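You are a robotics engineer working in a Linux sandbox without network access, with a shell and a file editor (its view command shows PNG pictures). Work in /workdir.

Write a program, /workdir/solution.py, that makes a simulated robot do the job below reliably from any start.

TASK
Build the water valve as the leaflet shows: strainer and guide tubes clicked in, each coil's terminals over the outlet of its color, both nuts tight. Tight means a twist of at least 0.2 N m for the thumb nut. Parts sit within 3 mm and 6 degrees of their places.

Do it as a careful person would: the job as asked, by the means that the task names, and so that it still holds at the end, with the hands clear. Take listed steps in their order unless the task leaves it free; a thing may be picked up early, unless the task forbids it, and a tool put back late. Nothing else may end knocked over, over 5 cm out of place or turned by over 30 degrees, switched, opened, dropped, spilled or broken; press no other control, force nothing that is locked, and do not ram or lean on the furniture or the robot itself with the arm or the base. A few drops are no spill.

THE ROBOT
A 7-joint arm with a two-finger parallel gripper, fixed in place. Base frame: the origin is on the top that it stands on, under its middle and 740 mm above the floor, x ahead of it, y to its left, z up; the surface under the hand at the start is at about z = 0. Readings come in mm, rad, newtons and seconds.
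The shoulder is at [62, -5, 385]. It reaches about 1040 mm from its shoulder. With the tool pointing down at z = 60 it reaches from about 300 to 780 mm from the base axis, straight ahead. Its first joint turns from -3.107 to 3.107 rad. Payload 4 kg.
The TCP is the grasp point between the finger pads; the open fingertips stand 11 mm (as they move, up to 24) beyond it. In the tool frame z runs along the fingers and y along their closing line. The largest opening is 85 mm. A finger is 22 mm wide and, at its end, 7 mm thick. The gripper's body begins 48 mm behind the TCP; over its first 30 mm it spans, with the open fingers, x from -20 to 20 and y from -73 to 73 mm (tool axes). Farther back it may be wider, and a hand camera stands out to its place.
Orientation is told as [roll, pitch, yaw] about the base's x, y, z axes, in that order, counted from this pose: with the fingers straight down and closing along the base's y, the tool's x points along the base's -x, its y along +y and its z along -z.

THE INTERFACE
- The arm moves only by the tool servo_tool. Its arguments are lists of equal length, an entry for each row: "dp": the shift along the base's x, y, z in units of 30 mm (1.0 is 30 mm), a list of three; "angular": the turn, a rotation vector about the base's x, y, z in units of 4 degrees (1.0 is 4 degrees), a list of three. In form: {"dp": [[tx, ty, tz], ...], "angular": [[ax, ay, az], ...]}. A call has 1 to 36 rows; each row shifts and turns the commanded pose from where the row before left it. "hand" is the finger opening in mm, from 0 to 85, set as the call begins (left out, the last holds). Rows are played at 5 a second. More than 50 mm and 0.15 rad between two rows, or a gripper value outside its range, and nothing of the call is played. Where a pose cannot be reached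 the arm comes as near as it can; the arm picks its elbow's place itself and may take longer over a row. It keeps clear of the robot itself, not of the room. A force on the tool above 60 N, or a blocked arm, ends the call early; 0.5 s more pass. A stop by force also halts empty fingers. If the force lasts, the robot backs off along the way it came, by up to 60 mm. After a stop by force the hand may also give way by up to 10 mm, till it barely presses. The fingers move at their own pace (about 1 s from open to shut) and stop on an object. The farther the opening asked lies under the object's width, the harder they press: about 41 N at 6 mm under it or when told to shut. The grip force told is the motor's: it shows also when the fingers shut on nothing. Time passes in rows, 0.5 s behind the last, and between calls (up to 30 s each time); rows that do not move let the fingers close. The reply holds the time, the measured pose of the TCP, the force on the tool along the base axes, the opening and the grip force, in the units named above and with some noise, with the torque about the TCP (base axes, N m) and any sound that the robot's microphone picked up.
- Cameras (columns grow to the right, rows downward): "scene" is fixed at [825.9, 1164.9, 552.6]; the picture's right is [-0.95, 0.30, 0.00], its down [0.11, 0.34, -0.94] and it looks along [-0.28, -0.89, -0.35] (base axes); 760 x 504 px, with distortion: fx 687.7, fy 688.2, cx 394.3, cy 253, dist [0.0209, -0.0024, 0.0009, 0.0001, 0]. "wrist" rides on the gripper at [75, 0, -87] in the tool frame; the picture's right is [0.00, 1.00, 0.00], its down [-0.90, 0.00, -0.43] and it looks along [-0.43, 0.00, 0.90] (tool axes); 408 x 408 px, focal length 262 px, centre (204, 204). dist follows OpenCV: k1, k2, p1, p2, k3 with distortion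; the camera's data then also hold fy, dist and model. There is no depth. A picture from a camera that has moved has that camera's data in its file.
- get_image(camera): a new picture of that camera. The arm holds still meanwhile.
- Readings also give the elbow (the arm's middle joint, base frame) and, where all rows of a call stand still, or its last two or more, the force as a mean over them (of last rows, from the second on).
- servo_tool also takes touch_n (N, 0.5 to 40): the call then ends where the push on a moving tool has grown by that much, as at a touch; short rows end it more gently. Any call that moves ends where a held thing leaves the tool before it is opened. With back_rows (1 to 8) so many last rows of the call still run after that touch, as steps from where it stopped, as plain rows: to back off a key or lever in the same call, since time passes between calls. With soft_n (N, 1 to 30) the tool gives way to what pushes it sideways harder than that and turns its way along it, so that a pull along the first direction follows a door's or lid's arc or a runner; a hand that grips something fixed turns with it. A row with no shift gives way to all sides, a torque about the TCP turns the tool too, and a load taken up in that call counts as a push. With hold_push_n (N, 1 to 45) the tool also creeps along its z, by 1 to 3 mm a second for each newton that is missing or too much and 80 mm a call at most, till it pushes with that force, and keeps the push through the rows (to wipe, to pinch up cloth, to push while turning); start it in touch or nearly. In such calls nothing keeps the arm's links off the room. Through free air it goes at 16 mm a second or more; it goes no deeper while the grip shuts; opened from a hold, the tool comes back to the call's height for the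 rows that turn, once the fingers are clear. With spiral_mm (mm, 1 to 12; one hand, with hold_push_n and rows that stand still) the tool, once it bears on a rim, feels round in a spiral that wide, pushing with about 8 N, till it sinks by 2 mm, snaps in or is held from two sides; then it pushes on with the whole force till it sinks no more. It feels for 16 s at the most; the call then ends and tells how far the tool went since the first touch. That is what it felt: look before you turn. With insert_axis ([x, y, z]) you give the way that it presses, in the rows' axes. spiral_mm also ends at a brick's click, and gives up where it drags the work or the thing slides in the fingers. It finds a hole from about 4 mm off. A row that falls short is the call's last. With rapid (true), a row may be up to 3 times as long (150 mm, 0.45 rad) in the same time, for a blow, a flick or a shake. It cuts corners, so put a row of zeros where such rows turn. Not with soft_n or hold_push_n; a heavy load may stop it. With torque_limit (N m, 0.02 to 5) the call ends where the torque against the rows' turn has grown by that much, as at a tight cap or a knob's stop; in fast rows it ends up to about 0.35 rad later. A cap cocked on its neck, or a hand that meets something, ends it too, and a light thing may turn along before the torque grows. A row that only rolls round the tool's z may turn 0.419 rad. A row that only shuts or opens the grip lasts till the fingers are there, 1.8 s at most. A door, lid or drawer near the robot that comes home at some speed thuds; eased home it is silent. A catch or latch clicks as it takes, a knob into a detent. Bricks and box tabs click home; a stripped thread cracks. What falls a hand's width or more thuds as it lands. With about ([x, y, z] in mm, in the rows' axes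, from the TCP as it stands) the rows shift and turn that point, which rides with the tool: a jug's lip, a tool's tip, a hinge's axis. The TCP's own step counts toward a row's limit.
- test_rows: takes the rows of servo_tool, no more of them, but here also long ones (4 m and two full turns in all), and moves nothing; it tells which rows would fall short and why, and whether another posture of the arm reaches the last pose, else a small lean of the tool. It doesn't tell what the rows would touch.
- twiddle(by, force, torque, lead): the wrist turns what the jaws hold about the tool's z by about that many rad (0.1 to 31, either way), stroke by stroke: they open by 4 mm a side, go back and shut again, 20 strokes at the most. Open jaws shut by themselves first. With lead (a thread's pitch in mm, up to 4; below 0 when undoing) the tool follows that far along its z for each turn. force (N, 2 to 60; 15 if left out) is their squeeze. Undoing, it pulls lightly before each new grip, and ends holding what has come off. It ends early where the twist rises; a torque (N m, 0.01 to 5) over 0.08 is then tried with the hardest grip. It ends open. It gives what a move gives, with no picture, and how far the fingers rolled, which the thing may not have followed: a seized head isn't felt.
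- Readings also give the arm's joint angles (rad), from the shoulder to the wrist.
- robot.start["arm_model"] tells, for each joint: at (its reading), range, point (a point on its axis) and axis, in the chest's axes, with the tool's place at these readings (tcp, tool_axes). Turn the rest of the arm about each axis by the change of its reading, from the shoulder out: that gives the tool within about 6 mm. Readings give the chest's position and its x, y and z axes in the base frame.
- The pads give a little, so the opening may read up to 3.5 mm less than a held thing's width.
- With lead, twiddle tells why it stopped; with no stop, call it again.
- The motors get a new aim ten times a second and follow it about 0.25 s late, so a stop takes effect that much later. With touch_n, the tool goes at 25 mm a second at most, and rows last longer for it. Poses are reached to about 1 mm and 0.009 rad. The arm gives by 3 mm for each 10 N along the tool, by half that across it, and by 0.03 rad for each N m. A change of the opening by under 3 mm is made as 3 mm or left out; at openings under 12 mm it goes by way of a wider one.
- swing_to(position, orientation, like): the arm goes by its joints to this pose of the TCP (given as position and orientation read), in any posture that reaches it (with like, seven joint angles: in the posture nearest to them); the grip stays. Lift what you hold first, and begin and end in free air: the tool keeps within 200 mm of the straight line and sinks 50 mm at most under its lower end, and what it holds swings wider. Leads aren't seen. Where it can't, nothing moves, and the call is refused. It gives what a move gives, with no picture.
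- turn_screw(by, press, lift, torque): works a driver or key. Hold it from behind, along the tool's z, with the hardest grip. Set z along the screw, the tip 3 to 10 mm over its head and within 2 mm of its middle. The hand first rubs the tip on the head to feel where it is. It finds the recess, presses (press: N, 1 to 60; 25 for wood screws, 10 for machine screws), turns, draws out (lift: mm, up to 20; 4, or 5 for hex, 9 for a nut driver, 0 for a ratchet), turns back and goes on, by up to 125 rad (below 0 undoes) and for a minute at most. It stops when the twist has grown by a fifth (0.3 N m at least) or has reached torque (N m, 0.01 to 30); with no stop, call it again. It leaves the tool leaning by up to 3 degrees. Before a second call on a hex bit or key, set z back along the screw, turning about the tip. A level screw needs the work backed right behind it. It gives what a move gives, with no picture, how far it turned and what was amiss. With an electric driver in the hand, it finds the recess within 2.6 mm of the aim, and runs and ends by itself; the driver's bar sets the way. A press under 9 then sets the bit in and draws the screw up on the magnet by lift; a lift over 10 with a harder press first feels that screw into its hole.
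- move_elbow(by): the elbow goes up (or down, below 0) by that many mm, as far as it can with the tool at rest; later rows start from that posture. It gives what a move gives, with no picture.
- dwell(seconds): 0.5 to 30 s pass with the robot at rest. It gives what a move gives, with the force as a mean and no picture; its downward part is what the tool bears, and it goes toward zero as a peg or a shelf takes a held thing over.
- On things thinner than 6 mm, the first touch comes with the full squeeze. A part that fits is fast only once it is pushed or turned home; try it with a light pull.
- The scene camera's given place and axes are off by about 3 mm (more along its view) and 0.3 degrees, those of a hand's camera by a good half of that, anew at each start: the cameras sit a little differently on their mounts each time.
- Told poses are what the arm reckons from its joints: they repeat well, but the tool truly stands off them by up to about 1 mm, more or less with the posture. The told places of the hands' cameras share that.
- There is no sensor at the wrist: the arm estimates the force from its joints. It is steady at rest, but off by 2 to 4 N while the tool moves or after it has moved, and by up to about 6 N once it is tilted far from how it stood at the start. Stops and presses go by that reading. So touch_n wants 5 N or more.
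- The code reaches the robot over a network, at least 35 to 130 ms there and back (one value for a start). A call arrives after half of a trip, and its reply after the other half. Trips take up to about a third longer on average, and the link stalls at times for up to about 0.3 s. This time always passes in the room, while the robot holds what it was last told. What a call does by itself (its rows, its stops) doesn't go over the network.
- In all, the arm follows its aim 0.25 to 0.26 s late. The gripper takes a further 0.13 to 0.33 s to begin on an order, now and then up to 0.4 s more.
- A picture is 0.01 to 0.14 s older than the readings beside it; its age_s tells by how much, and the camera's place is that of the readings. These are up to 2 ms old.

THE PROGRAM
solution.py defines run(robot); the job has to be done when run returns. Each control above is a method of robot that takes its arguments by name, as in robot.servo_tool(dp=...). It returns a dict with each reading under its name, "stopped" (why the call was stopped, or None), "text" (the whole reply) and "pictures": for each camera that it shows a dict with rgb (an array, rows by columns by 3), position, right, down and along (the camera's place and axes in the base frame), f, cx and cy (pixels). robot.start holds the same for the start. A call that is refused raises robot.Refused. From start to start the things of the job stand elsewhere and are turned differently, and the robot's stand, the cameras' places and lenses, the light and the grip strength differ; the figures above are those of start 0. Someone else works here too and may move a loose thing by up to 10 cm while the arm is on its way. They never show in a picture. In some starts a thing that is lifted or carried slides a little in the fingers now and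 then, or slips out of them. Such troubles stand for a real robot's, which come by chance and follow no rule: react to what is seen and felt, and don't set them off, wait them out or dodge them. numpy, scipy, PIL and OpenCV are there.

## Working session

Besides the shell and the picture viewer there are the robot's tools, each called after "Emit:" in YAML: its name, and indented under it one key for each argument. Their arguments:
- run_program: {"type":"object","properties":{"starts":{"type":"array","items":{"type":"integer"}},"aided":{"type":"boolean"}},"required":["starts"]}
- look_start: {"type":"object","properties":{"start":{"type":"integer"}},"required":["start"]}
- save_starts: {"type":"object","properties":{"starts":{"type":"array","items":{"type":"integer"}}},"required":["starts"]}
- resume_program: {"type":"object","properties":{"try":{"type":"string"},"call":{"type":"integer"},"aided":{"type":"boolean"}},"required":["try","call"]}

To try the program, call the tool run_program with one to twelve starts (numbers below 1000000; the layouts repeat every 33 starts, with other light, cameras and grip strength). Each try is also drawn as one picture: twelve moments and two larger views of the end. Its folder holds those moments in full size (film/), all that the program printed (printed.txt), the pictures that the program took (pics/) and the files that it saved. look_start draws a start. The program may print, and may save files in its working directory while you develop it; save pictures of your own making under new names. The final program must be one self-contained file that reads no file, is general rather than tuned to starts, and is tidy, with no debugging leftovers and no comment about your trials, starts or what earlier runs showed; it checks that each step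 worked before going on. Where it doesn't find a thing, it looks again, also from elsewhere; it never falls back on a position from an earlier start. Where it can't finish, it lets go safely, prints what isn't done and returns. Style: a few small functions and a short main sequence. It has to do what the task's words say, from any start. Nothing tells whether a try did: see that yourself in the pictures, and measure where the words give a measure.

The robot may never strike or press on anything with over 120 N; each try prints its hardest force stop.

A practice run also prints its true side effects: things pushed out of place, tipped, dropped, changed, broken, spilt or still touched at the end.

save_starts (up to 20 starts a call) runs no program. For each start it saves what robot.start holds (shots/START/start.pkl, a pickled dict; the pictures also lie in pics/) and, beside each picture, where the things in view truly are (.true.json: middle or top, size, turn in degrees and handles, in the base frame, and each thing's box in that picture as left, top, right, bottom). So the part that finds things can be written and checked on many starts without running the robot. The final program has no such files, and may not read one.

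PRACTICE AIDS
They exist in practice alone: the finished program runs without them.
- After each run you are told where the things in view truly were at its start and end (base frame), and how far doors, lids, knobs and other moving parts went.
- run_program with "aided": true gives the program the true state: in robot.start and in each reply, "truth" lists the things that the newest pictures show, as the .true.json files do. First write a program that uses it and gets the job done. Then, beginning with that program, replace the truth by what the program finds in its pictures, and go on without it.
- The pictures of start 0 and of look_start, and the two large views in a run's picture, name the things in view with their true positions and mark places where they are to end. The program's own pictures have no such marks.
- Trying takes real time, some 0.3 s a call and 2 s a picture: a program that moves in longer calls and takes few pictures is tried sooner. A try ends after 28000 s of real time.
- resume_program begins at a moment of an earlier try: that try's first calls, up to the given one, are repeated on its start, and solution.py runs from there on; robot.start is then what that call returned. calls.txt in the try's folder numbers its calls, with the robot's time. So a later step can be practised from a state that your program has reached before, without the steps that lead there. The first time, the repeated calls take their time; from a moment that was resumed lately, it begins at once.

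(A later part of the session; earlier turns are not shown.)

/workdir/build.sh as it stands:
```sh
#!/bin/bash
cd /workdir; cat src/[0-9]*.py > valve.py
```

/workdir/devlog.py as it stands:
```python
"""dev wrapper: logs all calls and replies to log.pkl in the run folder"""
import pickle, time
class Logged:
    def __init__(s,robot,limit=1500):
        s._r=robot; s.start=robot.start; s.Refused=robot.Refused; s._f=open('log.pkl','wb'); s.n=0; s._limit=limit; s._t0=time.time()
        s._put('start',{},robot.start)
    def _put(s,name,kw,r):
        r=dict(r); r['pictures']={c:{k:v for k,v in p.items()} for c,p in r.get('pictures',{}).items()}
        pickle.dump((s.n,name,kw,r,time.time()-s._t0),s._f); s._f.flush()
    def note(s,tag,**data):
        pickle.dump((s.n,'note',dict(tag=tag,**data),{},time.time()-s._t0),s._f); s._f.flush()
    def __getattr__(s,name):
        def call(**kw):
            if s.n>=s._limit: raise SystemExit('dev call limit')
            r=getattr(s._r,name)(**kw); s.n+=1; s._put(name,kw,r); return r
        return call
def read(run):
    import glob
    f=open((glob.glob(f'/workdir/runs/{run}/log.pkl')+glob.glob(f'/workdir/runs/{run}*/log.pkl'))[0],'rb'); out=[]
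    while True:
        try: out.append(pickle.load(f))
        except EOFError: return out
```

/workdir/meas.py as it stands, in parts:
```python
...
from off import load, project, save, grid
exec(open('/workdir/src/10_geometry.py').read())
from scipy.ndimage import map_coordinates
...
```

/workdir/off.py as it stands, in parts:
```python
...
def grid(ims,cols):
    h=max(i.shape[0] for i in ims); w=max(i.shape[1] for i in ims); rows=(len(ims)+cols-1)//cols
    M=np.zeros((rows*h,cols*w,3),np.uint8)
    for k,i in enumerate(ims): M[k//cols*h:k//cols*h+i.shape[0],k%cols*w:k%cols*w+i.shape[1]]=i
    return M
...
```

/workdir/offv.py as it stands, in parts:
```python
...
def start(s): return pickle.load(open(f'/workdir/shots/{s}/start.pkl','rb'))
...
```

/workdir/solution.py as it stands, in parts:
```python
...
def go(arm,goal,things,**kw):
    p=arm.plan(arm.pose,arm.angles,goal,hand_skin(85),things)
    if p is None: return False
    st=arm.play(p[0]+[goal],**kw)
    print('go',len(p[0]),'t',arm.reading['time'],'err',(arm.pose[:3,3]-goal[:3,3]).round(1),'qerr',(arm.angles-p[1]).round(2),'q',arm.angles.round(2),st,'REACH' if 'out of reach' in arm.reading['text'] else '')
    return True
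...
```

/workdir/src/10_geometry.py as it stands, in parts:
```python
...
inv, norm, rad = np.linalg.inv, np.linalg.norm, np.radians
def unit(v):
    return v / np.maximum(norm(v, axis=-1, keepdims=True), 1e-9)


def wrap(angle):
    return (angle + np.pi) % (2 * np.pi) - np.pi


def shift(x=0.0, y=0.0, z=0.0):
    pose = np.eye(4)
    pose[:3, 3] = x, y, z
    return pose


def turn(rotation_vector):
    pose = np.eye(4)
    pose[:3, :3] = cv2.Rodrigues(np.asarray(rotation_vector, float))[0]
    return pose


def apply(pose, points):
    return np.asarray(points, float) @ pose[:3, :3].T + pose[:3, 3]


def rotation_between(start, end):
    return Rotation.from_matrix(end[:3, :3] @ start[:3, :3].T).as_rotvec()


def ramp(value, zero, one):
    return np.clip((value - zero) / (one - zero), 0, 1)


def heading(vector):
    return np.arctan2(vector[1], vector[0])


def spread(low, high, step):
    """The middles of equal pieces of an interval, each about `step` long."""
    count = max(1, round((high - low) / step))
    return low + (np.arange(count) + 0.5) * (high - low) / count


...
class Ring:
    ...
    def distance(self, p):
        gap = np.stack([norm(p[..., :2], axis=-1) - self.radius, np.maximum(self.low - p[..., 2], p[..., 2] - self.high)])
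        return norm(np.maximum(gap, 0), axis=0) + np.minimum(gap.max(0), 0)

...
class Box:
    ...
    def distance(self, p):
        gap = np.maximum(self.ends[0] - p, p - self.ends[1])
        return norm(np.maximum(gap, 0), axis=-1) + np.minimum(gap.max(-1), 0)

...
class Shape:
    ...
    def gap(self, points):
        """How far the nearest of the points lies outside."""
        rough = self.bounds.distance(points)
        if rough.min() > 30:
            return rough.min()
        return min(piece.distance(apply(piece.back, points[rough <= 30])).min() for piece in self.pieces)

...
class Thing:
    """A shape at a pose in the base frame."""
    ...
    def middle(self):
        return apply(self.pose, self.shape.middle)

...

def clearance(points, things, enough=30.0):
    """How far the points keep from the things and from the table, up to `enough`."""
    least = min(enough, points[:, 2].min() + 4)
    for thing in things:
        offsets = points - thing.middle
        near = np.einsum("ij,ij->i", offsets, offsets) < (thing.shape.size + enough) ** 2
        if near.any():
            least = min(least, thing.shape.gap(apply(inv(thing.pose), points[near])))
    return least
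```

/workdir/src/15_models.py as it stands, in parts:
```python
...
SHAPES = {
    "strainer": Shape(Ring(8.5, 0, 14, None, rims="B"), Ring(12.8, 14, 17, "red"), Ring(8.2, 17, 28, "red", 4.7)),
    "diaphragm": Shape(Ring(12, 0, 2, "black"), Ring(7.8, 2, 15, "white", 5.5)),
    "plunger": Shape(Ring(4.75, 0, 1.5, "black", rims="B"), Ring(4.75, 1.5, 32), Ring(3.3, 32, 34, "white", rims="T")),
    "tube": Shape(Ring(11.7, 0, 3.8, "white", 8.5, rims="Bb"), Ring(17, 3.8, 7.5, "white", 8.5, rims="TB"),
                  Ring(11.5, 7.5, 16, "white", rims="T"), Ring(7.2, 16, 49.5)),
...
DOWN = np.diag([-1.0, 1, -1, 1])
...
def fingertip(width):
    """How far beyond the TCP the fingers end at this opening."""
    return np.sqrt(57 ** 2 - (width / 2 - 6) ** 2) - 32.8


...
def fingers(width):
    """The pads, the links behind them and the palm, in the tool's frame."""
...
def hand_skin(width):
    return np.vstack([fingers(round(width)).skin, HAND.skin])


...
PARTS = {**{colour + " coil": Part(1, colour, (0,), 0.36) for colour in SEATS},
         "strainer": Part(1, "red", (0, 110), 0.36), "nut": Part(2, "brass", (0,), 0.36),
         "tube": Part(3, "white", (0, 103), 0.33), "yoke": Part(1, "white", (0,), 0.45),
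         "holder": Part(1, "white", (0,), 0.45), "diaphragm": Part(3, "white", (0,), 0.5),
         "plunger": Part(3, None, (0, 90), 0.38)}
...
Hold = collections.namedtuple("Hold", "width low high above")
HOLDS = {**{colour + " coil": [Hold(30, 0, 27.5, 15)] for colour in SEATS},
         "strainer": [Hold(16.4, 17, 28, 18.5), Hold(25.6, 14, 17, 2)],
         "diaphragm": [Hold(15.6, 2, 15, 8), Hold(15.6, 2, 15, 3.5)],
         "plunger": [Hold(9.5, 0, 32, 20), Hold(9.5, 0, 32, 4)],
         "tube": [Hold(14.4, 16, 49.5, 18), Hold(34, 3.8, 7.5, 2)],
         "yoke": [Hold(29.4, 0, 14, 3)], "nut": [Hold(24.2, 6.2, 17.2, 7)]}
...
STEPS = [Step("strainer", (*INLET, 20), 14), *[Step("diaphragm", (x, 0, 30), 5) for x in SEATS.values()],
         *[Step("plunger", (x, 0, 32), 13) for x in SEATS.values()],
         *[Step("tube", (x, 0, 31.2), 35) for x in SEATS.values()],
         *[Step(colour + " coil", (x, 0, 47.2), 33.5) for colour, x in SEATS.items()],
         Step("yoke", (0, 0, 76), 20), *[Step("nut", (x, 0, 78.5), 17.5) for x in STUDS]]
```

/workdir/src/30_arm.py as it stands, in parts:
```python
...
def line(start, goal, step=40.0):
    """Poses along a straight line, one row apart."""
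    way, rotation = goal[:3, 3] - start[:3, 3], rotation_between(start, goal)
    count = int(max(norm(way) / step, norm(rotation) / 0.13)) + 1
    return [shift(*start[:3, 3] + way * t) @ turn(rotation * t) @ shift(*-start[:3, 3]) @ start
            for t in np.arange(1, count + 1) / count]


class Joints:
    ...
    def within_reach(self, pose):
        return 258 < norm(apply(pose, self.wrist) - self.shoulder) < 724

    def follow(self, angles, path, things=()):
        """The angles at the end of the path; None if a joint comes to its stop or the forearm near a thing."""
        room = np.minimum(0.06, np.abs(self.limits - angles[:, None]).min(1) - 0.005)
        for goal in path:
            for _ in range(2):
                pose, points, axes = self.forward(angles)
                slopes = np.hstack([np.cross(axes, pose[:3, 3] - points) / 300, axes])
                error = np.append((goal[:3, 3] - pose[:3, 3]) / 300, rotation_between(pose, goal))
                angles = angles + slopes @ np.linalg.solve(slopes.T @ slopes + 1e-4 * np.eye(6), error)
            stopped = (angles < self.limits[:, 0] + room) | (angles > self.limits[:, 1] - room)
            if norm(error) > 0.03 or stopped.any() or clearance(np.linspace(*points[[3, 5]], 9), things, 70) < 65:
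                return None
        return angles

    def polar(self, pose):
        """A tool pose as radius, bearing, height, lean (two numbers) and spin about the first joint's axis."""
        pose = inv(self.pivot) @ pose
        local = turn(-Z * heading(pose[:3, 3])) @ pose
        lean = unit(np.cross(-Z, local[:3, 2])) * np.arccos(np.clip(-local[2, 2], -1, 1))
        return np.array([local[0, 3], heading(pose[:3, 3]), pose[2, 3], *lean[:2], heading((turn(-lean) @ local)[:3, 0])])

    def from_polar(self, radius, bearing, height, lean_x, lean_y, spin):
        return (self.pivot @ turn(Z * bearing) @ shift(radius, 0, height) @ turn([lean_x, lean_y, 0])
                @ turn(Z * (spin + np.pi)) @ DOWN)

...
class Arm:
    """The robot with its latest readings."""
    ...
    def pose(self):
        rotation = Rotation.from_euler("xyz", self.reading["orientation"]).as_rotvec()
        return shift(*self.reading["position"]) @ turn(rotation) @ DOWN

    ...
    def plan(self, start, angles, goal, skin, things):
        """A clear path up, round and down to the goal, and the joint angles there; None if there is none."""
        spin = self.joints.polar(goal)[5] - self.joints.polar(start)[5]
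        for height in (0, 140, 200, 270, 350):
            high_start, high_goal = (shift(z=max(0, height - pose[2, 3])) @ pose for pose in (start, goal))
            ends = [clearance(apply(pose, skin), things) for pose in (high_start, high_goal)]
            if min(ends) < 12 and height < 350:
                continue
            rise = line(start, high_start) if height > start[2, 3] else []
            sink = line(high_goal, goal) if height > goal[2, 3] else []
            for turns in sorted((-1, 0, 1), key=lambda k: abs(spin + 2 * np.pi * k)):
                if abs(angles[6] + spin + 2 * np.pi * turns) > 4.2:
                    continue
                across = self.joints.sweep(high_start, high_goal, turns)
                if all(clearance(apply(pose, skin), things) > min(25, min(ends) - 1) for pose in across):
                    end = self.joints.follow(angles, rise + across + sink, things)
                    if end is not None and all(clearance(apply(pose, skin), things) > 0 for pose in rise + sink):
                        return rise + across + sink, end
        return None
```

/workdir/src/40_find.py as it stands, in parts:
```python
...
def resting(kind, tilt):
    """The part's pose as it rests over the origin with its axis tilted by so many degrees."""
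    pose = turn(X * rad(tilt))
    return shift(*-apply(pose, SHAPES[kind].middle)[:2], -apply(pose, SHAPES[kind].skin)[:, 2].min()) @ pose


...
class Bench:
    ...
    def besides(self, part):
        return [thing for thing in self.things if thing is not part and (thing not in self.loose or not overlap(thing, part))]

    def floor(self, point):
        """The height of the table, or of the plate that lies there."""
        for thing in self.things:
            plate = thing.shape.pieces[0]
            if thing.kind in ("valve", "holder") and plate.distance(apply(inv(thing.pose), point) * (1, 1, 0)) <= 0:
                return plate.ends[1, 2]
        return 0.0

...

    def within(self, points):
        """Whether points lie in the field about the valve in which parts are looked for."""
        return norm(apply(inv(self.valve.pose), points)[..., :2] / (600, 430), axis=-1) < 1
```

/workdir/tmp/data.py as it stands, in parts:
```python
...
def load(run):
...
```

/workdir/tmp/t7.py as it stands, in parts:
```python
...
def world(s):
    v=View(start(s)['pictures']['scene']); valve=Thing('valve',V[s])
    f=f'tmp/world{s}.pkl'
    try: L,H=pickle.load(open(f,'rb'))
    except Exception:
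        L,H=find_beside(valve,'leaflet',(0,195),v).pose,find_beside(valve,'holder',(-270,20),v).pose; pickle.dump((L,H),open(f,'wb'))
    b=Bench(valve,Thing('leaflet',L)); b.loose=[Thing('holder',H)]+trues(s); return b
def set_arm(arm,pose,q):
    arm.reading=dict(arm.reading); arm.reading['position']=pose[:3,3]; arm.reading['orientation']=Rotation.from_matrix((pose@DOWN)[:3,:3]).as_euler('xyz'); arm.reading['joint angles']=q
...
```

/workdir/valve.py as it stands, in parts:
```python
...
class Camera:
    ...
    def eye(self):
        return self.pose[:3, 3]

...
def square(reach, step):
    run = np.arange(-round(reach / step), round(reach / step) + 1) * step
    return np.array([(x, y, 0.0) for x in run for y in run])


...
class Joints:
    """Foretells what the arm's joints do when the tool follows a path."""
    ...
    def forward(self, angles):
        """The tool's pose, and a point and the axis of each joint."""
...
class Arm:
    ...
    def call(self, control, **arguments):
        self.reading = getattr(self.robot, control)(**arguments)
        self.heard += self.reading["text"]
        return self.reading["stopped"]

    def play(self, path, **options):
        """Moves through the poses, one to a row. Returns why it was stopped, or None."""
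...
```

```bash
cd /workdir && cp -r src old/src_0810 && cat > src/50_grips.py <<'E'


# ---------------------------------------------------------------- planning a move

# `tool` is the tool's pose in the part's frame, and `rest` the part's pose over the origin when it is let go.
Grip = collections.namedtuple("Grip", "tool rest width opening")
Move = collections.namedtuple("Move", "grip path place")
BACK = 50  # the hand looks at a part from this far before it takes it


def lean_of(tool):
    return np.arccos(np.clip(-tool[2, 2], -1, 1))


def bearings(part, tilt, fitting):
    """Ways to turn the tool to a part that is to be let go with this tilt, each with the part's rest and a cost."""
    spins = (0, 180) if part.kind == "yoke" or fitting and "coil" in part.kind else range(0, 360, 15)
    leans = range(-30, 31, 5) if fitting else range(-175, 181, 5)
    for spin, lean in itertools.product(rad(spins), rad(leans)):
        turned = turn(Z * spin) @ turn(Y * lean) @ DOWN
        taking = part.pose @ turned
        if lean_of(taking) < rad(66) and abs(taking[2, 1]) < 0.55:
            rest = resting(part.kind, tilt) @ turn(Z * (np.copysign(np.pi / 2, lean) - spin)) if tilt else np.eye(4)
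            both = np.array([lean_of(taking), lean_of(rest @ turned)])
            if both[1] < rad(71):
                yield turned, rest, 1.5 * both.sum() + 2 * both @ both + 6 * abs(taking[2, 1])


def pinch(hold, turned, rests, aside):
    """The tool's pose, so turned, that has most of the hold between the pads, and the length that it holds.

    The hand stays above the floor in each of the part's `rests`.
    """
    tip, skin = fingertip(hold.width), apply(turned, hand_skin(hold.width + 10))
    pads = apply(turned, fingers(round(hold.width)).pieces[0].hull)
    x, depth, z = (grid.ravel() for grid in np.meshgrid(np.arange(-8, 9, 2), np.arange(0, 10, 1.0),
                                                        np.arange(hold.low - 8, hold.high + 1)))
    origins = Z * z[:, None] - apply(turned, np.stack([x, 0 * x, tip - depth], 1))
    gap = np.min([apply(rest, origins)[:, 2] + (skin @ rest[2, :3]).min() for rest in rests], axis=0)
    free = (origins[:, 2] + pads[:, 2].min() > hold.above - 0.01) & (gap > 0.5)
    axis = (Z * spread(hold.low, hold.high, 1)[:, None] - origins[:, None]) @ turned[:3, :3]
    inside = np.minimum(11 - abs(axis[..., 0]), np.minimum(tip - axis[..., 2] + 2, axis[..., 2] - tip + 37))
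    held = ramp(inside, 1.5, 4).mean(1) * (hold.high - hold.low) * free
    best = np.argmax(np.minimum(held, 16) - 0.3 * abs(x - aside) - 2 * ramp(gap, 3, 0) - 100 * ~free)
    return shift(*origins[best]) @ turned, held[best]


def room_cost(tool, width, opening, things):
    """The price of little room for the hand, open and shut; infinite where there is none."""
    room = clearance(apply(tool, np.vstack([hand_skin(opening), fingers(round(width)).skin[:300]])), things, 9)
    return 4 * ((9 - room) / 6) ** 2 if room > 1.5 else np.inf


def cheapest(options, price):
    """Options in the order of their whole cost. Each comes with a first cost, and `price` adds the rest lazily."""
    queue = [(cost, False, number, option) for number, (option, cost) in enumerate(options)]
    heapq.heapify(queue)
    while queue and queue[0][0] < np.inf:
        cost, priced, number, option = heapq.heappop(queue)
        if priced:
            yield option
        else:
            option, extra = price(option)
            heapq.heappush(queue, (cost + extra, True, number, option))


def way_cost(arm, start, goal):
    change = arm.joints.polar(goal) - arm.joints.polar(start)
    return 0.25 * abs(change[5]) + 0.25 * norm(change[3:5]) + norm(goal[:3, 3] - start[:3, 3]) / 800


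def grips(arm, bench, part, tilt, fitting):
    """Grips that have room where the part is, the best first."""
    others, on_floor = bench.besides(part), shift(z=-bench.floor(part.middle)) @ part.pose

    def price(option):
        hold, turned, rest = option
        wanted, priced = min(9, 0.8 * (hold.high - max(hold.low, hold.above))), [(None, np.inf)]
        for aside in (0, -6, 6):
            tool, held = pinch(hold, turned, [on_floor, rest], aside)
            if held < 0.5 * wanted or not all(arm.joints.within_reach(part.pose @ tool @ shift(z=-z)) for z in (0, BACK)):
                break
            for extra in (18, 10):
                room = room_cost(part.pose @ tool, hold.width, hold.width + extra, others)
                cost = room + (extra < 18) + abs(aside) / 5 + 4 * max(0, 1 - held / wanted)
                priced.append((Grip(tool, rest, hold.width, hold.width + extra), cost))
                if room < 1:
                    return min(priced, key=lambda entry: entry[1])
        return min(priced, key=lambda entry: entry[1])

    holds = HOLDS[part.kind][:1 if fitting else None]
    return cheapest([((hold, turned, rest), cost + 2 * rank + way_cost(arm, arm.pose, part.pose @ turned))
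                     for turned, rest, cost in bearings(part, tilt, fitting) for rank, hold in enumerate(holds)], price)


def roomy(arm, start, grip, places, things):
    """Of the places (each with a cost) where a part may be let go, those that leave the hand room, the best first."""
    def price(place):
        tool = place @ grip.rest @ grip.tool
        if not all(arm.joints.within_reach(shift(z=up) @ tool) for up in (0, 60)):
            return None, np.inf
        return place, room_cost(tool, grip.width, grip.width + 9, things)

    return cheapest([(place, cost + way_cost(arm, start, place @ grip.rest @ grip.tool)) for place, cost in places], price)


def clear_spots(bench, part):
    """A few clear spots of the table, handy to the part, the valve and the arm, each with a cost."""
    points = apply(bench.valve.pose, square(390, 30)) * (1, 1, 0)
    points = points[bench.within(points, 0.65) & (abs(norm(points, axis=1) - 530) < 170)]
    room = np.array([clearance(point + Z * [[12], [40]], bench.besides(part), 90, table=False) for point in points])
    costs = (norm(points - part.middle, axis=1) + norm(points - bench.valve.middle, axis=1)
             + abs(norm(points, axis=1) - 540)) / 800 + (90 - room) / 20
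    chosen = []
    for index in np.argsort(costs):
        if room[index] > 35 and len(chosen) < 8 and all(norm(points[index] - spot) > 70 for spot, _ in chosen):
            chosen.append((points[index], costs[index]))
    return chosen


def layovers(arm, bench, part, tilt):
    """Places to set a part down with this tilt. One that is left lying must be easy to stand up from there."""
    for spot, cost in clear_spots(bench, part):
        for yaw in range(0, 360, 30):
            place = shift(*spot) @ turn(Z * rad(yaw))
            next_tool = place @ shift(0, -12, 22) @ turn(X * rad(52)) @ turn(Z * rad(-90)) @ DOWN
            if not tilt or (place[:3, 1] @ unit(spot) > 0.3 and arm.joints.within_reach(next_tool @ shift(z=-BACK)) and
                            clearance(apply(next_tool @ shift(z=-12), hand_skin(35)), bench.besides(part), table=False) > 12):
                yield place, cost


def carried(grip, kind):
    """The skin of the hand with the part in it."""
    return np.vstack([hand_skin(grip.width), apply(inv(grip.tool), SHAPES[kind].skin[::4])])


def plan_move(arm, bench, part, places, height, tilt=0, fitting=False):
    """A way to take the part and to bring it down on one of the places from this height; None if there is none."""
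    others = bench.besides(part)
    for grip in itertools.islice(grips(arm, bench, part, tilt, fitting), 30):
        tool = part.pose @ grip.tool
        options = list(itertools.islice(roomy(arm, tool, grip, places, others), 6))
        look = options and arm.plan(arm.pose, arm.angles, tool @ shift(z=-BACK), hand_skin(grip.opening), bench.things)
        angles = arm.joints.follow(look[1], line(tool @ shift(z=-BACK), tool)) if look else None
        for place in options if angles is not None else ():
            goal = place @ grip.rest @ grip.tool
            way = arm.plan(tool, angles, shift(z=height) @ goal, carried(grip, part.kind), others)
            if way and arm.joints.follow(way[1], line(shift(z=height) @ goal, goal)) is not None:
                return Move(grip, look[0], place)
    return None


def plan_fitting(arm, bench, part, step):
    """A move that takes the part straight into the valve, or None."""
    turns = (0,) if "coil" in part.kind else (0, 180) if part.kind == "yoke" else range(0, 360, 15)
    places = [(bench.valve.pose @ shift(*step.place) @ turn(Z * yaw), 0) for yaw in rad(turns)]
    return plan_move(arm, bench, part, places, step.entry + HOVER, fitting=True) if part.tilt < 0.2 else None


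def plan_layover(arm, bench, part):
    """A move that sets the part down on a clear spot, as nearly upright as it can, or None."""
    moves = (plan_move(arm, bench, part, list(layovers(arm, bench, part, tilt)), 15, tilt)
             for tilt in PARTS[part.kind].tilts if rad(tilt) < part.tilt + 0.3)
    return next(filter(None, moves), None)


HOVER = 8
E
python3 - <<'E'
import re
def sub(f,a,b):
    s=open(f).read(); assert a in s,(f,a); open(f,'w').write(s.replace(a,b))
sub('src/10_geometry.py','''def clearance(points, things, enough=30.0):
    """How far the points keep from the things and from the table, up to `enough`."""
    least = min(enough, points[:, 2].min() + 4)
''','''def clearance(points, things, enough=30.0, table=False):
    """How far the points keep from the things, and if asked from the table, up to `enough`."""
    least = min(enough, points[:, 2].min() + 4) if table else enough
''')
sub('src/10_geometry.py','''        if rough.min() > 30:
            return rough.min()
        return min(piece.distance(apply(piece.back, points[rough <= 30])).min() for piece in self.pieces)''','''        if rough.min() > 30:
            return rough.min()
        return min(piece.distance(apply(piece.back, points[rough <= 30])).min() for piece in self.pieces)''')
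s=open('src/50_grips.py').read().replace(', table=False','').replace('Z * [[12], [40]]','np.outer([12, 40], Z)'); open('src/50_grips.py','w').write(s)
sub('src/30_arm.py','ends = [clearance(apply(pose, skin), things) for','ends = [clearance(apply(pose, skin), things, table=True) for')
sub('src/30_arm.py','if all(clearance(apply(pose, skin), things) > min(25','if all(clearance(apply(pose, skin), things, table=True) > min(25')
sub('src/40_find.py','''    def within(self, points):
        """Whether points lie in the field about the valve in which parts are looked for."""
        return norm(apply(inv(self.valve.pose), points)[..., :2] / (600, 430), axis=-1) < 1''','''    def within(self, points, share=1.0):
        """Whether points lie in the field about the valve in which parts are looked for, or in its inner share."""
        return norm(apply(inv(self.valve.pose), points)[..., :2] / (600, 400), axis=-1) < share''')
sub('src/15_models.py','''"strainer": [Hold(16.4, 17, 28, 18.5), Hold(25.6, 14, 17, 2)],
         "diaphragm": [Hold(15.6, 2, 15, 8), Hold(15.6, 2, 15, 3.5)],
         "plunger": [Hold(9.5, 0, 32, 20), Hold(9.5, 0, 32, 4)],
         "tube": [Hold(14.4, 16, 49.5, 18), Hold(34, 3.8, 7.5, 2)],''','''"strainer": [Hold(16.4, 17, 28, 18.5), Hold(25.6, 14, 17, -99)],
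         "diaphragm": [Hold(15.6, 2, 15, 8), Hold(15.6, 2, 15, 3.5)],
         "plunger": [Hold(9.5, 0, 32, 20), Hold(9.5, 0, 32, -99)],
         "tube": [Hold(14.4, 16, 49.5, 18), Hold(34, 3.8, 7.5, -99)],''')
E
sh build.sh; cat > tmp/t7b.py <<'E'
from offv import *
import time,sys; sys.path.insert(0,'tmp')
from t7 import world,set_arm
def do(arm,b,part,m,h):
    q=arm.joints.follow(arm.angles,m.path); tool=part.pose@m.grip.tool; q=arm.joints.follow(q,line(m.path[-1],tool))
    goal=m.place@m.grip.rest@m.grip.tool
    way=arm.plan(tool,q,shift(z=h)@goal,carried(m.grip,part.kind),b.besides(part)); end=goal@shift(z=-45)
    q=arm.joints.follow(way[1],[goal]); q2=arm.joints.follow(q,[end]); 
    if q2 is None: print('retreat fails'); set_arm(arm,goal,q)
    else: set_arm(arm,end,q2)
S=list(map(int,sys.argv[1].split(','))) if ',' in sys.argv[1] else range(int(sys.argv[1]),33,2)
for s in S:
    b=world(s); arm=Arm(types.SimpleNamespace(start=start(s))); out=[]; T0=time.time(); q3=0
    for step in STEPS:
        c=[p for p in b.loose if p.kind==step.kind]
        if not c: continue
        part=min(c,key=lambda p:norm(p.middle-b.valve.middle)); o=''
        for k in range(4):
            t0=time.time(); m=plan_fitting(arm,b,part,step); how='d'
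            if m is None: m=plan_layover(arm,b,part); how='S' 
            if m is None: o+=' FAIL(r%.0f t%.0f q3=%.1f)'%(norm(part.middle[:2]-(60,0)),np.degrees(part.tilt),arm.angles[2]); break
            g=m.grip
            if how=='S' and g.rest[2,2]<.9: how='R'
            if how!='d' or lean_of(g.tool)>.01 or time.time()-t0>4: o+=' %s%s%.0f/%.0f'%(how,'*'*(g.width>25 and step.kind in('tube','strainer')),np.degrees(lean_of(part.pose@g.tool)),np.degrees(lean_of(g.rest@g.tool)))+('(%.0fs)'%(time.time()-t0) if time.time()-t0>4 else '')
            do(arm,b,part,m,step.entry+HOVER if how=='d' else 15); q3=max(q3,abs(arm.angles[2]))
            if how=='d': break
            part.pose=m.place@g.rest
        if o: out.append(step.kind[:4]+o)
        b.loose.remove(part); b.built.append(Thing(step.kind,b.valve.pose@shift(*step.place)))
    print(s,'%.0fs q3 %.1f'%(time.time()-T0,q3),'|'.join(out),flush=True)
E
(timeout 560 python3 tmp/t7b.py 0 > tmp/o1 2>&1 &) ; timeout 560 python3 tmp/t7b.py 1 > tmp/o2 2>&1; sleep 5; cat tmp/o1 tmp/o2
```

```text
retreat fails
0 47s q3 1.1 stra d5/5|diap d5/5|tube S48/55|tube R2/2(12s) S33/70|tube R2/2 S48/55|blue S0/0(10s) d15/15(6s)|gree d15/15|brow d10/10(4s)|yoke d20/20
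retreat fails
2 136s q3 0.7 plun d20/20|tube S33/70|tube S48/55|tube R*32/32 R7/7(11s) S36/70|blue FAIL(r436 t0 q3=-0.2)|gree FAIL(r160 t0 q3=-0.2)|brow S0/0(8s) S0/0(14s) S0/0(14s) S0/0(16s)|yoke d25/25(14s)|nut d20/20
retreat fails
retreat fails
retreat fails
retreat fails
Traceback (most recent call last):
  File "/workdir/tmp/t7b.py", line 25, in <module>
    do(arm,b,part,m,step.entry+HOVER if how=='d' else 15); q3=max(q3,abs(arm.angles[2]))
    ~~^^^^^^^^^^^^^^^^^^^^^^^^^^^^^^^^^^^^^^^^^^^^^^^^^^^
  File "/workdir/tmp/t7b.py", line 8, in do
    q=arm.joints.follow(way[1],[goal]); q2=arm.joints.follow(q,[end]);
                                           ~~~~~~~~~~~~~~~~~^^^^^^^^^
  File "/workdir/valve.py", line 556, in follow
    room = np.minimum(0.06, np.abs(self.limits - angles[:, None]).min(1) - 0.005)
                                                 ~~~~~~^^^^^^^^^
TypeError: 'NoneType' object is not subscriptable
retreat fails
retreat fails
1 120s q3 0.5 diap FAIL(r513 t0 q3=-0.2)|diap FAIL(r419 t0 q3=-0.2)|plun FAIL(r321 t0 q3=-0.2)|plun FAIL(r321 t0 q3=-0.2)|plun FAIL(r621 t0 q3=-0.2)|tube FAIL(r393 t103 q3=-0.2)|tube FAIL(r643 t103 q3=-0.2)|tube FAIL(r567 t103 q3=-0.2)|blue FAIL(r359 t0 q3=-0.2)|gree FAIL(r415 t0 q3=-0.2)|brow FAIL(r129 t0 q3=-0.2)|yoke FAIL(r312 t0 q3=-0.2)|nut FAIL(r369 t0 q3=-0.2)|nut FAIL(r405 t0 q3=-0.2)
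retreat fails
3 279s q3 0.4 diap FAIL(r405 t0 q3=0.4)|diap FAIL(r633 t0 q3=0.4)|diap FAIL(r633 t0 q3=0.4)|plun FAIL(r293 t0 q3=0.4)|plun FAIL(r293 t0 q3=0.4)|plun FAIL(r408 t0 q3=0.4)|tube FAIL(r478 t103 q3=0.4)|tube FAIL(r450 t103 q3=0.4)|tube FAIL(r616 t103 q3=0.4)|blue FAIL(r172 t0 q3=0.4)|gree FAIL(r357 t0 q3=0.4)|brow FAIL(r411 t0 q3=0.4)|yoke FAIL(r260 t0 q3=0.4)|nut FAIL(r413 t0 q3=0.4)|nut FAIL(r364 t0 q3=0.4)
```

```bash
cd /workdir && python3 - <<'E'
from offv import *
V=pickle.load(open('tmp/V.pkl','rb'))
for s in range(33):
    P=apply(V[s],[(-84,0,0),(-46,0,0),(0,0,0),(46,0,0),(84,0,0),(0,52,0)]); r=norm(P[:,:2]-(60,0),axis=1)
    if r.min()<300: print(s,r.round(),'bearing',np.degrees(heading(P[2]-(60,0,0))).round(),'y vs radial',np.degrees(wrap(heading(V[s][:,1])-heading(P[2]-(60,0,0)))).round())
J=Joints(start(0))
for q4 in (2.47,2.5,2.52,2.53):
    p,P,A=J.forward(np.array([0,.5,0,q4,0,0,0])); print(q4,norm(P[5]-J.shoulder))
L=devlog.read('007_start1')
for n,name,kw,r,t in L:
    if 'joint angles' in r and r['joint angles'][3]>2.3: print(n,name,r['joint angles'],r['position'],'reach' in r['text'])
E
```

```text
0 [384. 357. 328. 302. 286. 371.] bearing -9.0 y vs radial -37.0
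1 [285. 269. 257. 252. 254. 308.] bearing -34.0 y vs radial -11.0
3 [318. 297. 277. 263. 258. 326.] bearing -23.0 y vs radial -22.0
4 [325. 305. 285. 271. 265. 333.] bearing -24.0 y vs radial -22.0
5 [386. 359. 329. 303. 285. 371.] bearing -7.0 y vs radial -38.0
7 [358. 334. 308. 287. 274. 354.] bearing -14.0 y vs radial -31.0
9 [322. 288. 250. 215. 189. 284.] bearing 8.0 y vs radial -53.0
10 [397. 365. 328. 293. 267. 362.] bearing 6.0 y vs radial -51.0
12 [408. 378. 343. 312. 289. 381.] bearing 46.0 y vs radial -46.0
14 [367. 340. 311. 287. 271. 355.] bearing -54.0 y vs radial -36.0
16 [394. 362. 324. 289. 263. 358.] bearing 7.0 y vs radial -52.0
20 [385. 357. 326. 299. 280. 368.] bearing -6.0 y vs radial -40.0
21 [310. 289. 270. 257. 252. 319.] bearing -25.0 y vs radial -21.0
25 [347. 323. 297. 278. 266. 344.] bearing -15.0 y vs radial -29.0
26 [380. 345. 304. 264. 233. 331.] bearing 17.0 y vs radial -62.0
31 [386. 359. 330. 304. 287. 373.] bearing -9.0 y vs radial -37.0
32 [428. 394. 355. 317. 287. 385.] bearing 58.0 y vs radial -57.0
2.47 262.3316057499357
2.5 252.92503540523765
2.52 246.6689407296667
2.53 243.54669392793127
53 servo_tool [1.279, 0.583, 0.211, 2.416, 0.833, -0.421, 1.016] [182.5, 392.4, 150.8] False
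```

```bash
cd /workdir && cat > sub.py <<'E'
def sub(f,a,b,n=1):
    s=open(f).read(); assert s.count(a)>=1,(f,a); assert n!=1 or s.count(a)==1,(f,'not unique',a); open(f,'w').write(s.replace(a,b))
E
python3 - <<'E'
from sub import sub
sub('src/30_arm.py','return 258 < norm','return 249 < norm')
sub('src/30_arm.py','room = np.minimum(0.06, np.abs','room = np.minimum([0.06, 0.06, 0.06, 0.008, 0.06, 0.04, 0.06], np.abs')
sub('src/50_grips.py','''            if way and arm.joints.follow(way[1], line(shift(z=height) @ goal, goal)) is not None:''','''            rest = line(shift(z=height) @ goal, goal) + line(goal, goal @ shift(z=-BACK))
            if way and arm.joints.follow(way[1], rest) is not None:''')
sub('tmp/t7b.py',"q=arm.joints.follow(way[1],[goal]); q2=arm.joints.follow(q,[end]); ","q=arm.joints.follow(way[1],line(way[0][-1],goal)); q2=arm.joints.follow(q,line(goal,end)); ")
E
sh build.sh
(timeout 560 python3 tmp/t7b.py 0 > tmp/o1 2>&1 &) ; timeout 560 python3 tmp/t7b.py 1 > tmp/o2 2>&1; sleep 5; cat tmp/o1 tmp/o2
```

```text
0 58s q3 1.1 diap d5/5|tube S48/55|tube R2/2(12s) S33/70|tube R2/2 S48/55|gree d15/15|brow FAIL(r516 t0 q3=-0.9)|yoke d20/20
2 128s q3 0.8 plun d20/20|tube S33/70|tube S48/55|tube R*32/32 R7/7(11s) S36/70|blue FAIL(r436 t0 q3=-0.2)|gree FAIL(r160 t0 q3=-0.2)|brow S0/0(8s) S0/0(13s) S0/0(12s) S0/0(12s)|yoke d30/30(12s)|nut d20/20
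4 11s q3 0.8 tube S38/65|tube S48/55|tube S48/55|blue d10/10|brow d25/25|yoke d5/5
6 40s q3 1.2 diap FAIL(r761 t0 q3=-1.2)|plun d10/10|tube S48/55|tube S33/70|tube S33/70
8 147s q3 0.7 diap d10/10|plun d10/10(15s)|tube S43/60|tube R2/2(9s) R2/2(15s) S33/70|tube S48/55 FAIL(r497 t0 q3=0.3)|blue FAIL(r392 t0 q3=0.3)|gree FAIL(r452 t0 q3=0.3)|brow FAIL(r256 t0 q3=0.3)|yoke FAIL(r433 t0 q3=0.3)|nut FAIL(r494 t0 q3=0.3)|nut FAIL(r365 t0 q3=0.3)
10 14s q3 1.6 tube S48/55|tube R17/8 S33/70|tube S48/55|blue S15/15|yoke d5/5
1 68s q3 1.6 plun FAIL(r321 t0 q3=0.6)|plun FAIL(r321 t0 q3=0.6)|plun d5/5(7s)|tube R2/2 S43/60|tube S36/70(5s)|tube S48/55 d5/5(17s)|brow d30/30
3 127s q3 1.9 plun FAIL(r293 t0 q3=0.8)|tube S48/55|tube S48/55 FAIL(r454 t0 q3=-0.2)|tube R16/7(21s) S48/55|blue S15/15(5s)
5 185s q3 0.9 diap d5/5|plun d5/5(10s)|tube S48/55|tube S48/55 FAIL(r484 t0 q3=-0.9)|tube FAIL(r580 t103 q3=-0.9)|blue FAIL(r295 t0 q3=-0.9)|gree FAIL(r297 t0 q3=-0.9)|brow FAIL(r503 t0 q3=-0.9)|yoke FAIL(r265 t0 q3=-0.9)|nut FAIL(r356 t0 q3=-0.9)|nut FAIL(r469 t0 q3=-0.9)
7 13s q3 0.9 stra S*47/65|tube S48/55|tube S48/55|tube R2/2 S48/55|blue d5/5
9 46s q3 1.5 diap d10/10|plun d5/5(7s)|plun S0/0 S0/0 S0/0 S0/0|tube S50/55(5s)|tube S36/70 FAIL(r475 t0 q3=0.2)|tube R8/8 S43/60 S0/0 S0/0|gree d5/5|brow d15/15|nut d25/25
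11 19s q3 1.3 stra d20/20|diap d0/0(5s)|plun d25/25|tube S48/55|tube R*32/13 S48/55|tube S48/55
```

```bash
cd /workdir && python3 - <<'E'
from sub import sub
sub('src/30_arm.py','''    def follow(self''','''    def correct(self, angles, goal, ease=np.ones(7), wish=0):
        """One step of the joints toward the goal, and how far off it was. Of all such steps, the nearest to `wish`."""
        pose, points, axes = self.forward(angles)
        slopes = np.hstack([np.cross(axes, pose[:3, 3] - points) / 300, axes])
        error = np.append((goal[:3, 3] - pose[:3, 3]) / 300, rotation_between(pose, goal))
        wish, eased = wish + 0 * angles, slopes * ease[:, None]
        return wish + eased @ np.linalg.solve(slopes.T @ eased + 1e-4 * np.eye(6), error - wish @ slopes), norm(error)

    def posture(self, goal):
        """Joint angles for a pose, with the elbow up and the wrist hardly twisted; None if there are none."""
        bearing = heading(apply(goal, self.wrist) - self.shoulder)
        angles = np.array([bearing, 0.7, 0, 1.7, 0, 0.7, wrap(self.polar(goal)[5])])
        for _ in range(25):
            wish = -0.4 * angles * (0, 0, 1, 0, 1, 0, 0)
            step, error = self.correct(angles, goal, np.array([9, 9, 1, 9, 1, 9, 9]), wish)
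            angles = angles + step / max(1, 2 * abs(step).max())
            if abs(step).max() < 0.003:
                break
        angles = wrap(angles)
        return self.follow(angles, [goal]) if (abs(self.limits - angles[:, None]) > 0.05)[[0, 2, 4, 6]].all() else None

    def follow(self''')
E
sh build.sh; python3 - <<'E'
from offv import *
import time
J=Joints(start(9)); t0=time.time()
for c in [(500,0,100,0,0,0),(500,0,100,0,0,1),(340,.5,40,0,0,2),(255,.5,40,0,0,-2.5),(340,-1,40,.1,0,1.5),(340,0,40,.9,0,1.5),(600,0,10,0,-.9,0),(350,0,30,0,.9,0),(150,0,10,0,.5,0),(900,0,10,0,-.8,0),(500,0,30,1.2,0,-2)]:
    g=J.from_polar(*c); q=J.posture(g); print(c,q if q is None else q.round(2), None if q is None else norm(J.forward(q)[0][:3,3]-g[:3,3]).round(2))
print(time.time()-t0)
E
```

```text
(500, 0, 100, 0, 0, 0) [-0.    0.85  0.    1.67 -0.    0.63  0.  ] 0.0
(500, 0, 100, 0, 0, 1) [-0.    0.85  0.    1.67 -0.    0.63  1.  ] 0.0
(340, 0.5, 40, 0, 0, 2) [0.5  0.85 0.   2.22 0.   0.08 2.  ] 0.0
(255, 0.5, 40, 0, 0, -2.5) [ 0.49  0.87  0.    2.49  0.   -0.21 -2.49] 0.0
(340, -1, 40, 0.1, 0, 1.5) [-1.19  0.86 -0.13  2.21 -0.02  0.09  1.63] 0.0
(340, 0, 40, 0.9, 0, 1.5) [-0.97  1.28 -0.5   1.86 -0.31  0.69  2.47] 0.0
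(600, 0, 10, 0, -0.9, 0) [-0.    1.26 -0.    2.02  0.   -1.04  0.  ] 0.0
(350, 0, 30, 0, 0.9, 0) [-0.    1.35  0.    1.18  0.    1.52  0.  ] 0.0
(150, 0, 10, 0, 0.5, 0) [-0.    1.07  0.    2.3   0.    0.27  0.  ] 0.0
(900, 0, 10, 0, -0.8, 0) [-0.    1.52 -0.    0.66 -0.    0.16  0.  ] 0.0
(500, 0, 30, 1.2, 0, -2) [-0.76  1.58 -0.5   1.1  -0.45  1.28 -1.13] 0.0
0.02749800682067871
```

```bash
cd /workdir && cp solution.py old/survey_solution.py && cat > solution.py <<'E'
import sys; sys.path.insert(0,'/workdir')
from valve import *
from devlog import Logged
def swing(arm,c):
    J=arm.joints; g=J.from_polar(*c); q=J.posture(g); q0=arm.angles; t=arm.reading['time']; a=arm.pose[:3,3]; b=g[:3,3]
    P=np.array([J.forward(q0+(q-q0)*s)[0][:3,3] for s in np.linspace(0,1,21)])
    off=norm(np.cross(P-a,unit(b-a)),axis=1).max(); sink=min(a[2],b[2])-P[:,2].min()
    try:
        arm.call('swing_to',position=b.tolist(),orientation=Rotation.from_matrix((g@DOWN)[:3,:3]).as_euler('xyz').tolist(),like=q.tolist())
    except arm.robot.Refused as e:
        print(c,'off %.0f sink %.0f'%(off,sink),'REFUSED',e); return
    extra=[l for l in arm.reading['text'].split('\n') if l.split(':')[0] not in('time','position','orientation','ft_force','moment','width','finger_force','joint angles','elbow','chest position','chest axes')]
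    print(c,'off %.0f sink %.0f dq %.2f dt %.1f'%(off,sink,abs(q-q0).max(),arm.reading['time']-t),'qerr',(arm.angles-q).round(2),'err',(arm.pose[:3,3]-b).round(1),np.degrees(rotation_between(g,arm.pose)).round(1),extra)
def run(robot):
    robot=Logged(robot,40); arm=Arm(robot)
    for c in [(500,.3,250,0,0,0),(340,.3,200,0,0,2),(340,.3,200,0,0,-2.5),(260,.2,150,0,0,1.5),(265,.2,155,0,0,1.5),(600,.6,200,0,-.9,0),(400,.6,200,.9,0,1.5),(400,.6,200,-.9,0,-1.5),
              (500,1.2,250,0,0,0),(500,-.9,250,0,0,0),(150,-.3,200,0,.5,0),(700,.5,150,0,-.3,0),(300,0,150,0,0,2.9),(300,0,150,0,0,-2.9)]:
        swing(arm,c)
        if c[0] in (260,700):
            g=shift(z=-20)@arm.pose; arm.play([g]); print('  row err',(arm.pose[:3,3]-g[:3,3]).round(1))
E
```

```text
(no output)
```

Emit:
run_program:
  starts: [9]

```text
start 9: the program ran to its end; ended at 117 s after 16 calls; force stops 0; side effects: none; picture: runs/009_start9/film.png
truly, at the start (base frame, mm): diaphragm middle [809.0, 127.0, 8.0], turned 152.0 degrees; valve plunger middle [382.0, 176.0, 17.0], turned -54.0 degrees; blue coil middle [329.0, -130.0, 14.0], turned 128.0 degrees; diaphragm middle [553.0, 353.0, 8.0], turned 93.0 degrees; valve plunger middle [290.0, -24.0, 20.0], turned -113.0 degrees; green coil middle [267.0, -185.0, 14.0], turned -3.0 degrees; diaphragm middle [336.0, 356.0, 8.0], turned 14.0 degrees; valve plunger middle [683.0, 77.0, 17.0], turned 178.0 degrees; brown coil middle [216.0, 140.0, 14.0], turned -118.0 degrees; coil yoke middle [55.0, -254.0, 7.0], turned 177.0 degrees; guide tube middle [640.0, 328.0, 12.0], turned 30.0 degrees; guide tube middle [449.0, 224.0, 12.0], turned -71.0 degrees; guide tube middle [658.0, 196.0, 12.0], turned 179.0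 degrees; thumb nut middle [430.0, -64.0, 9.0], turned 57.0 degrees; thumb nut middle [150.0, -99.0, 9.0], turned -152.0 degrees; inlet strainer middle [505.0, 323.0, 14.0], turned 124.0 degrees
truly, at the end (base frame, mm): diaphragm middle [809.0, 127.0, 8.0], turned 152.0 degrees; valve plunger middle [382.0, 176.0, 17.0], turned -54.0 degrees; blue coil middle [329.0, -130.0, 14.0], turned 128.0 degrees; diaphragm middle [553.0, 353.0, 8.0], turned 93.0 degrees; valve plunger middle [290.0, -24.0, 20.0], turned -113.0 degrees; green coil middle [267.0, -185.0, 14.0], turned -3.0 degrees; diaphragm middle [336.0, 356.0, 8.0], turned 14.0 degrees; valve plunger middle [683.0, 77.0, 17.0], turned 178.0 degrees; brown coil middle [216.0, 140.0, 14.0], turned -118.0 degrees; coil yoke middle [55.0, -254.0, 7.0], turned 177.0 degrees; guide tube middle [640.0, 328.0, 12.0], turned 30.0 degrees; guide tube middle [449.0, 224.0, 12.0], turned -71.0 degrees; guide tube middle [658.0, 196.0, 12.0], turned 179.0 degrees; thumb nut middle [430.0, -64.0, 9.0], turned 57.0 degrees; thumb nut middle [150.0, -99.0, 9.0], turned -152.0 degrees; inlet strainer middle [505.0, 323.0, 14.0], turned 124.0 degrees
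(500, 0.3, 250, 0, 0, 0) off 10 sink 0 dq 2.39 dt 7.6 qerr [ 0.01  0.    0.02 -0.   -0.02  0.    0.02] err [-0.2  0.1 -0.3] [0.3 0.1 0.1] []
(340, 0.3, 200, 0, 0, 2) off 4 sink 0 dq 1.98 dt 6.5 qerr [-0.05 -0.   -0.06  0.    0.04 -0.   -0.04] err [-0.2 -0.2  0.1] [ 0.2 -0.2  0.1] []
(340, 0.3, 200, 0, 0, -2.5) off 1 sink 0 dq 4.46 dt 13.5 qerr [ 0.03 -0.    0.04  0.01 -0.02 -0.    0.03] err [-0.5 -0.1 -0.4] [-0.1 -0.2  0.3] []
(260, 0.2, 150, 0, 0, 1.5) off 5 sink 0 dq 3.98 dt 12.1 qerr [-0.03  0.   -0.04 -0.    0.08  0.   -0.08] err [0.2 0.3 0.3] [ 0.  0. -0.] []
  row err [ 0.1 -0.2 -0.1]
(265, 0.2, 155, 0, 0, 1.5) off 1 sink 0 dq 0.12 dt 1.1 qerr [-0.02  0.   -0.03 -0.    0.04  0.   -0.04] err [ 0.5  0.4 -0.3] [ 0.  0. -0.] []
(600, 0.6, 200, 0, -0.9, 0) off 46 sink 7 dq 1.46 dt 5.0 qerr [ 0.   -0.   -0.   -0.   -0.01  0.    0.01] err [-0.1 -0.1  0.1] [-0.2 -0.1 -0.2] []
(400, 0.6, 200, 0.9, 0, 1.5) off 128 sink 112 dq 2.36 dt 9.5 qerr [-0.02  0.01 -0.03 -0.    0.02 -0.01 -0.02] err [ 0.1  0.2 -0.3] [ 0.1  0.2 -0.2] []
(400, 0.6, 200, -0.9, 0, -1.5) off 133 sink 87 dq 4.73 dt 14.4 qerr [ 0.01  0.    0.02  0.   -0.01 -0.01  0.01] err [-0.1  0.2 -0.4] [-0.1 -0.1  0.3] []
(500, 1.2, 250, 0, 0, 0) off 36 sink 16 dq 2.37 dt 7.5 qerr [-0.02  0.   -0.03 -0.    0.02  0.   -0.02] err [0.  0.1 0.3] [-0.  -0.1  0.1] []
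(500, -0.9, 250, 0, 0, 0) off 251 sink 0 dq 2.08 dt 6.0 qerr [ 0.06 -0.08  0.03  0.14  0.02 -0.14  0.03] err [-3.1 19.1  0.9] [-4.4 -1.3  4.1] []
(150, -0.3, 200, 0, 0.5, 0) off 53 sink 4 dq 0.62 dt 2.7 qerr [-0. -0. -0.  0.  0. -0. -0.] err [-0.5 -0.2  0.2] [-0.1 -0.1  0. ] []
(700, 0.5, 150, 0, -0.3, 0) off 119 sink 5 dq 1.13 dt 3.8 qerr [-0.    0.   -0.01 -0.01  0.01  0.01 -0.01] err [ 0.2  0.  -0.1] [-0.1  0.2 -0.1] []
  row err [-0.1  0.1  1.4]
(300, 0, 150, 0, 0, 2.9) off 60 sink -0 dq 2.91 dt 8.9 qerr [-0.04  0.   -0.04  0.    0.07 -0.   -0.07] err [ 0.5 -0.2 -0.1] [-0.1 -0.2  0. ] []
(300, 0, 150, 0, 0, -2.9) off 1 sink -0 dq 5.73 dt 17.1 qerr [ 0.02  0.    0.03 -0.   -0.04  0.01  0.05] err [ 0.1 -0.3 -0.2] [0.  0.3 0.1] []
```

```bash
cd /workdir && python3 - <<'E'
import devlog
for n,name,kw,r,t in devlog.read('009_start9'):
    if n in (10,11,12): print(n,name,kw,r['stopped'],r['text'],round(t))
print(n,t)
E
cat runs/009_start9/calls.txt | tail -8
```

```text
10 swing_to {'position': [241.1788772383368, 466.0195429836131, 250.0], 'orientation': [0.0, 0.0, -1.941592653589793], 'like': [1.1973220281102965, 0.5994236905857002, 7.901556941374423e-05, 1.5532124090754864, 3.200864821574407e-05, 0.988869199788632, 0.0028082846088332866]} None time: 77.9
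position: [241.2, 466.1, 250.3]
orientation: [0.002, 0.0, -1.939]
ft_force: [1.0, -0.1, 0.9]
moment: [0.01, 0.11, -0.17]
width: 85.1
finger_force: 0.0
joint angles: [1.18, 0.6, -0.03, 1.552, 0.023, 0.99, -0.014]
elbow: [155.0, 218.0, 732.1]
chest position: [-0.0, 0.0, 384.8]
chest axes: [[1.0, 0.0, 0.0], [0.0, 1.0, 0.0], [0.0, 0.0, 1.0]] 156
11 swing_to {'position': [370.8049841353322, -391.6634548137417, 250.0], 'orientation': [0.0, 0.0, 2.241592653589793], 'like': [-0.9026779718897036, 0.5994236905857006, 7.901556941384496e-05, 1.5532124090754862, 3.200864821566701e-05, 0.988869199788632, 0.002808284608833502]} None time: 83.9
position: [367.7, -372.6, 250.9]
orientation: [0.033, 0.073, 2.314]
ft_force: [-7.9, 31.6, 5.1]
moment: [-3.61, -1.03, 1.74]
width: 85.1
finger_force: 0.1
joint angles: [-0.841, 0.522, 0.035, 1.698, 0.017, 0.848, 0.03]
elbow: [195.9, -159.9, 749.0]
chest position: [-0.1, 0.1, 384.8]
chest axes: [[1.0, 0.0, 0.0001], [0.0, 1.0, -0.0004], [-0.0001, 0.0004, 1.0]] 169
12 swing_to {'position': [203.3004733688409, -44.328030999200934, 200.0], 'orientation': [2.220446049250313e-16, -0.5, 2.8415926535897933], 'like': [-0.30411160749626365, 0.44908701468022777, 0.0006232802545652696, 2.31569567910368, 0.00271172170039676, 0.8767194923839653, 0.002595683355326742]} None time: 86.6
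position: [202.8, -44.5, 200.2]
orientation: [0.002, -0.497, 2.841]
ft_force: [-1.1, -0.5, -2.7]
moment: [0.19, -0.03, -0.19]
width: 85.1
finger_force: 0.1
joint angles: [-0.305, 0.445, -0.002, 2.318, 0.005, 0.876, -0.002]
elbow: [230.9, -58.9, 765.0]
chest position: [-0.0, 0.0, 384.8]
chest axes: [[1.0, 0.0, 0.0], [0.0, 1.0, 0.0], [0.0, 0.0, 1.0]] 174
16 232.804279088974
9 70.4 s swing_to
10 77.9 s swing_to
11 83.9 s swing_to
12 86.6 s swing_to
13 90.4 s swing_to
14 91.1 s servo_tool
15 100.0 s swing_to
16 117.1 s swing_to
```

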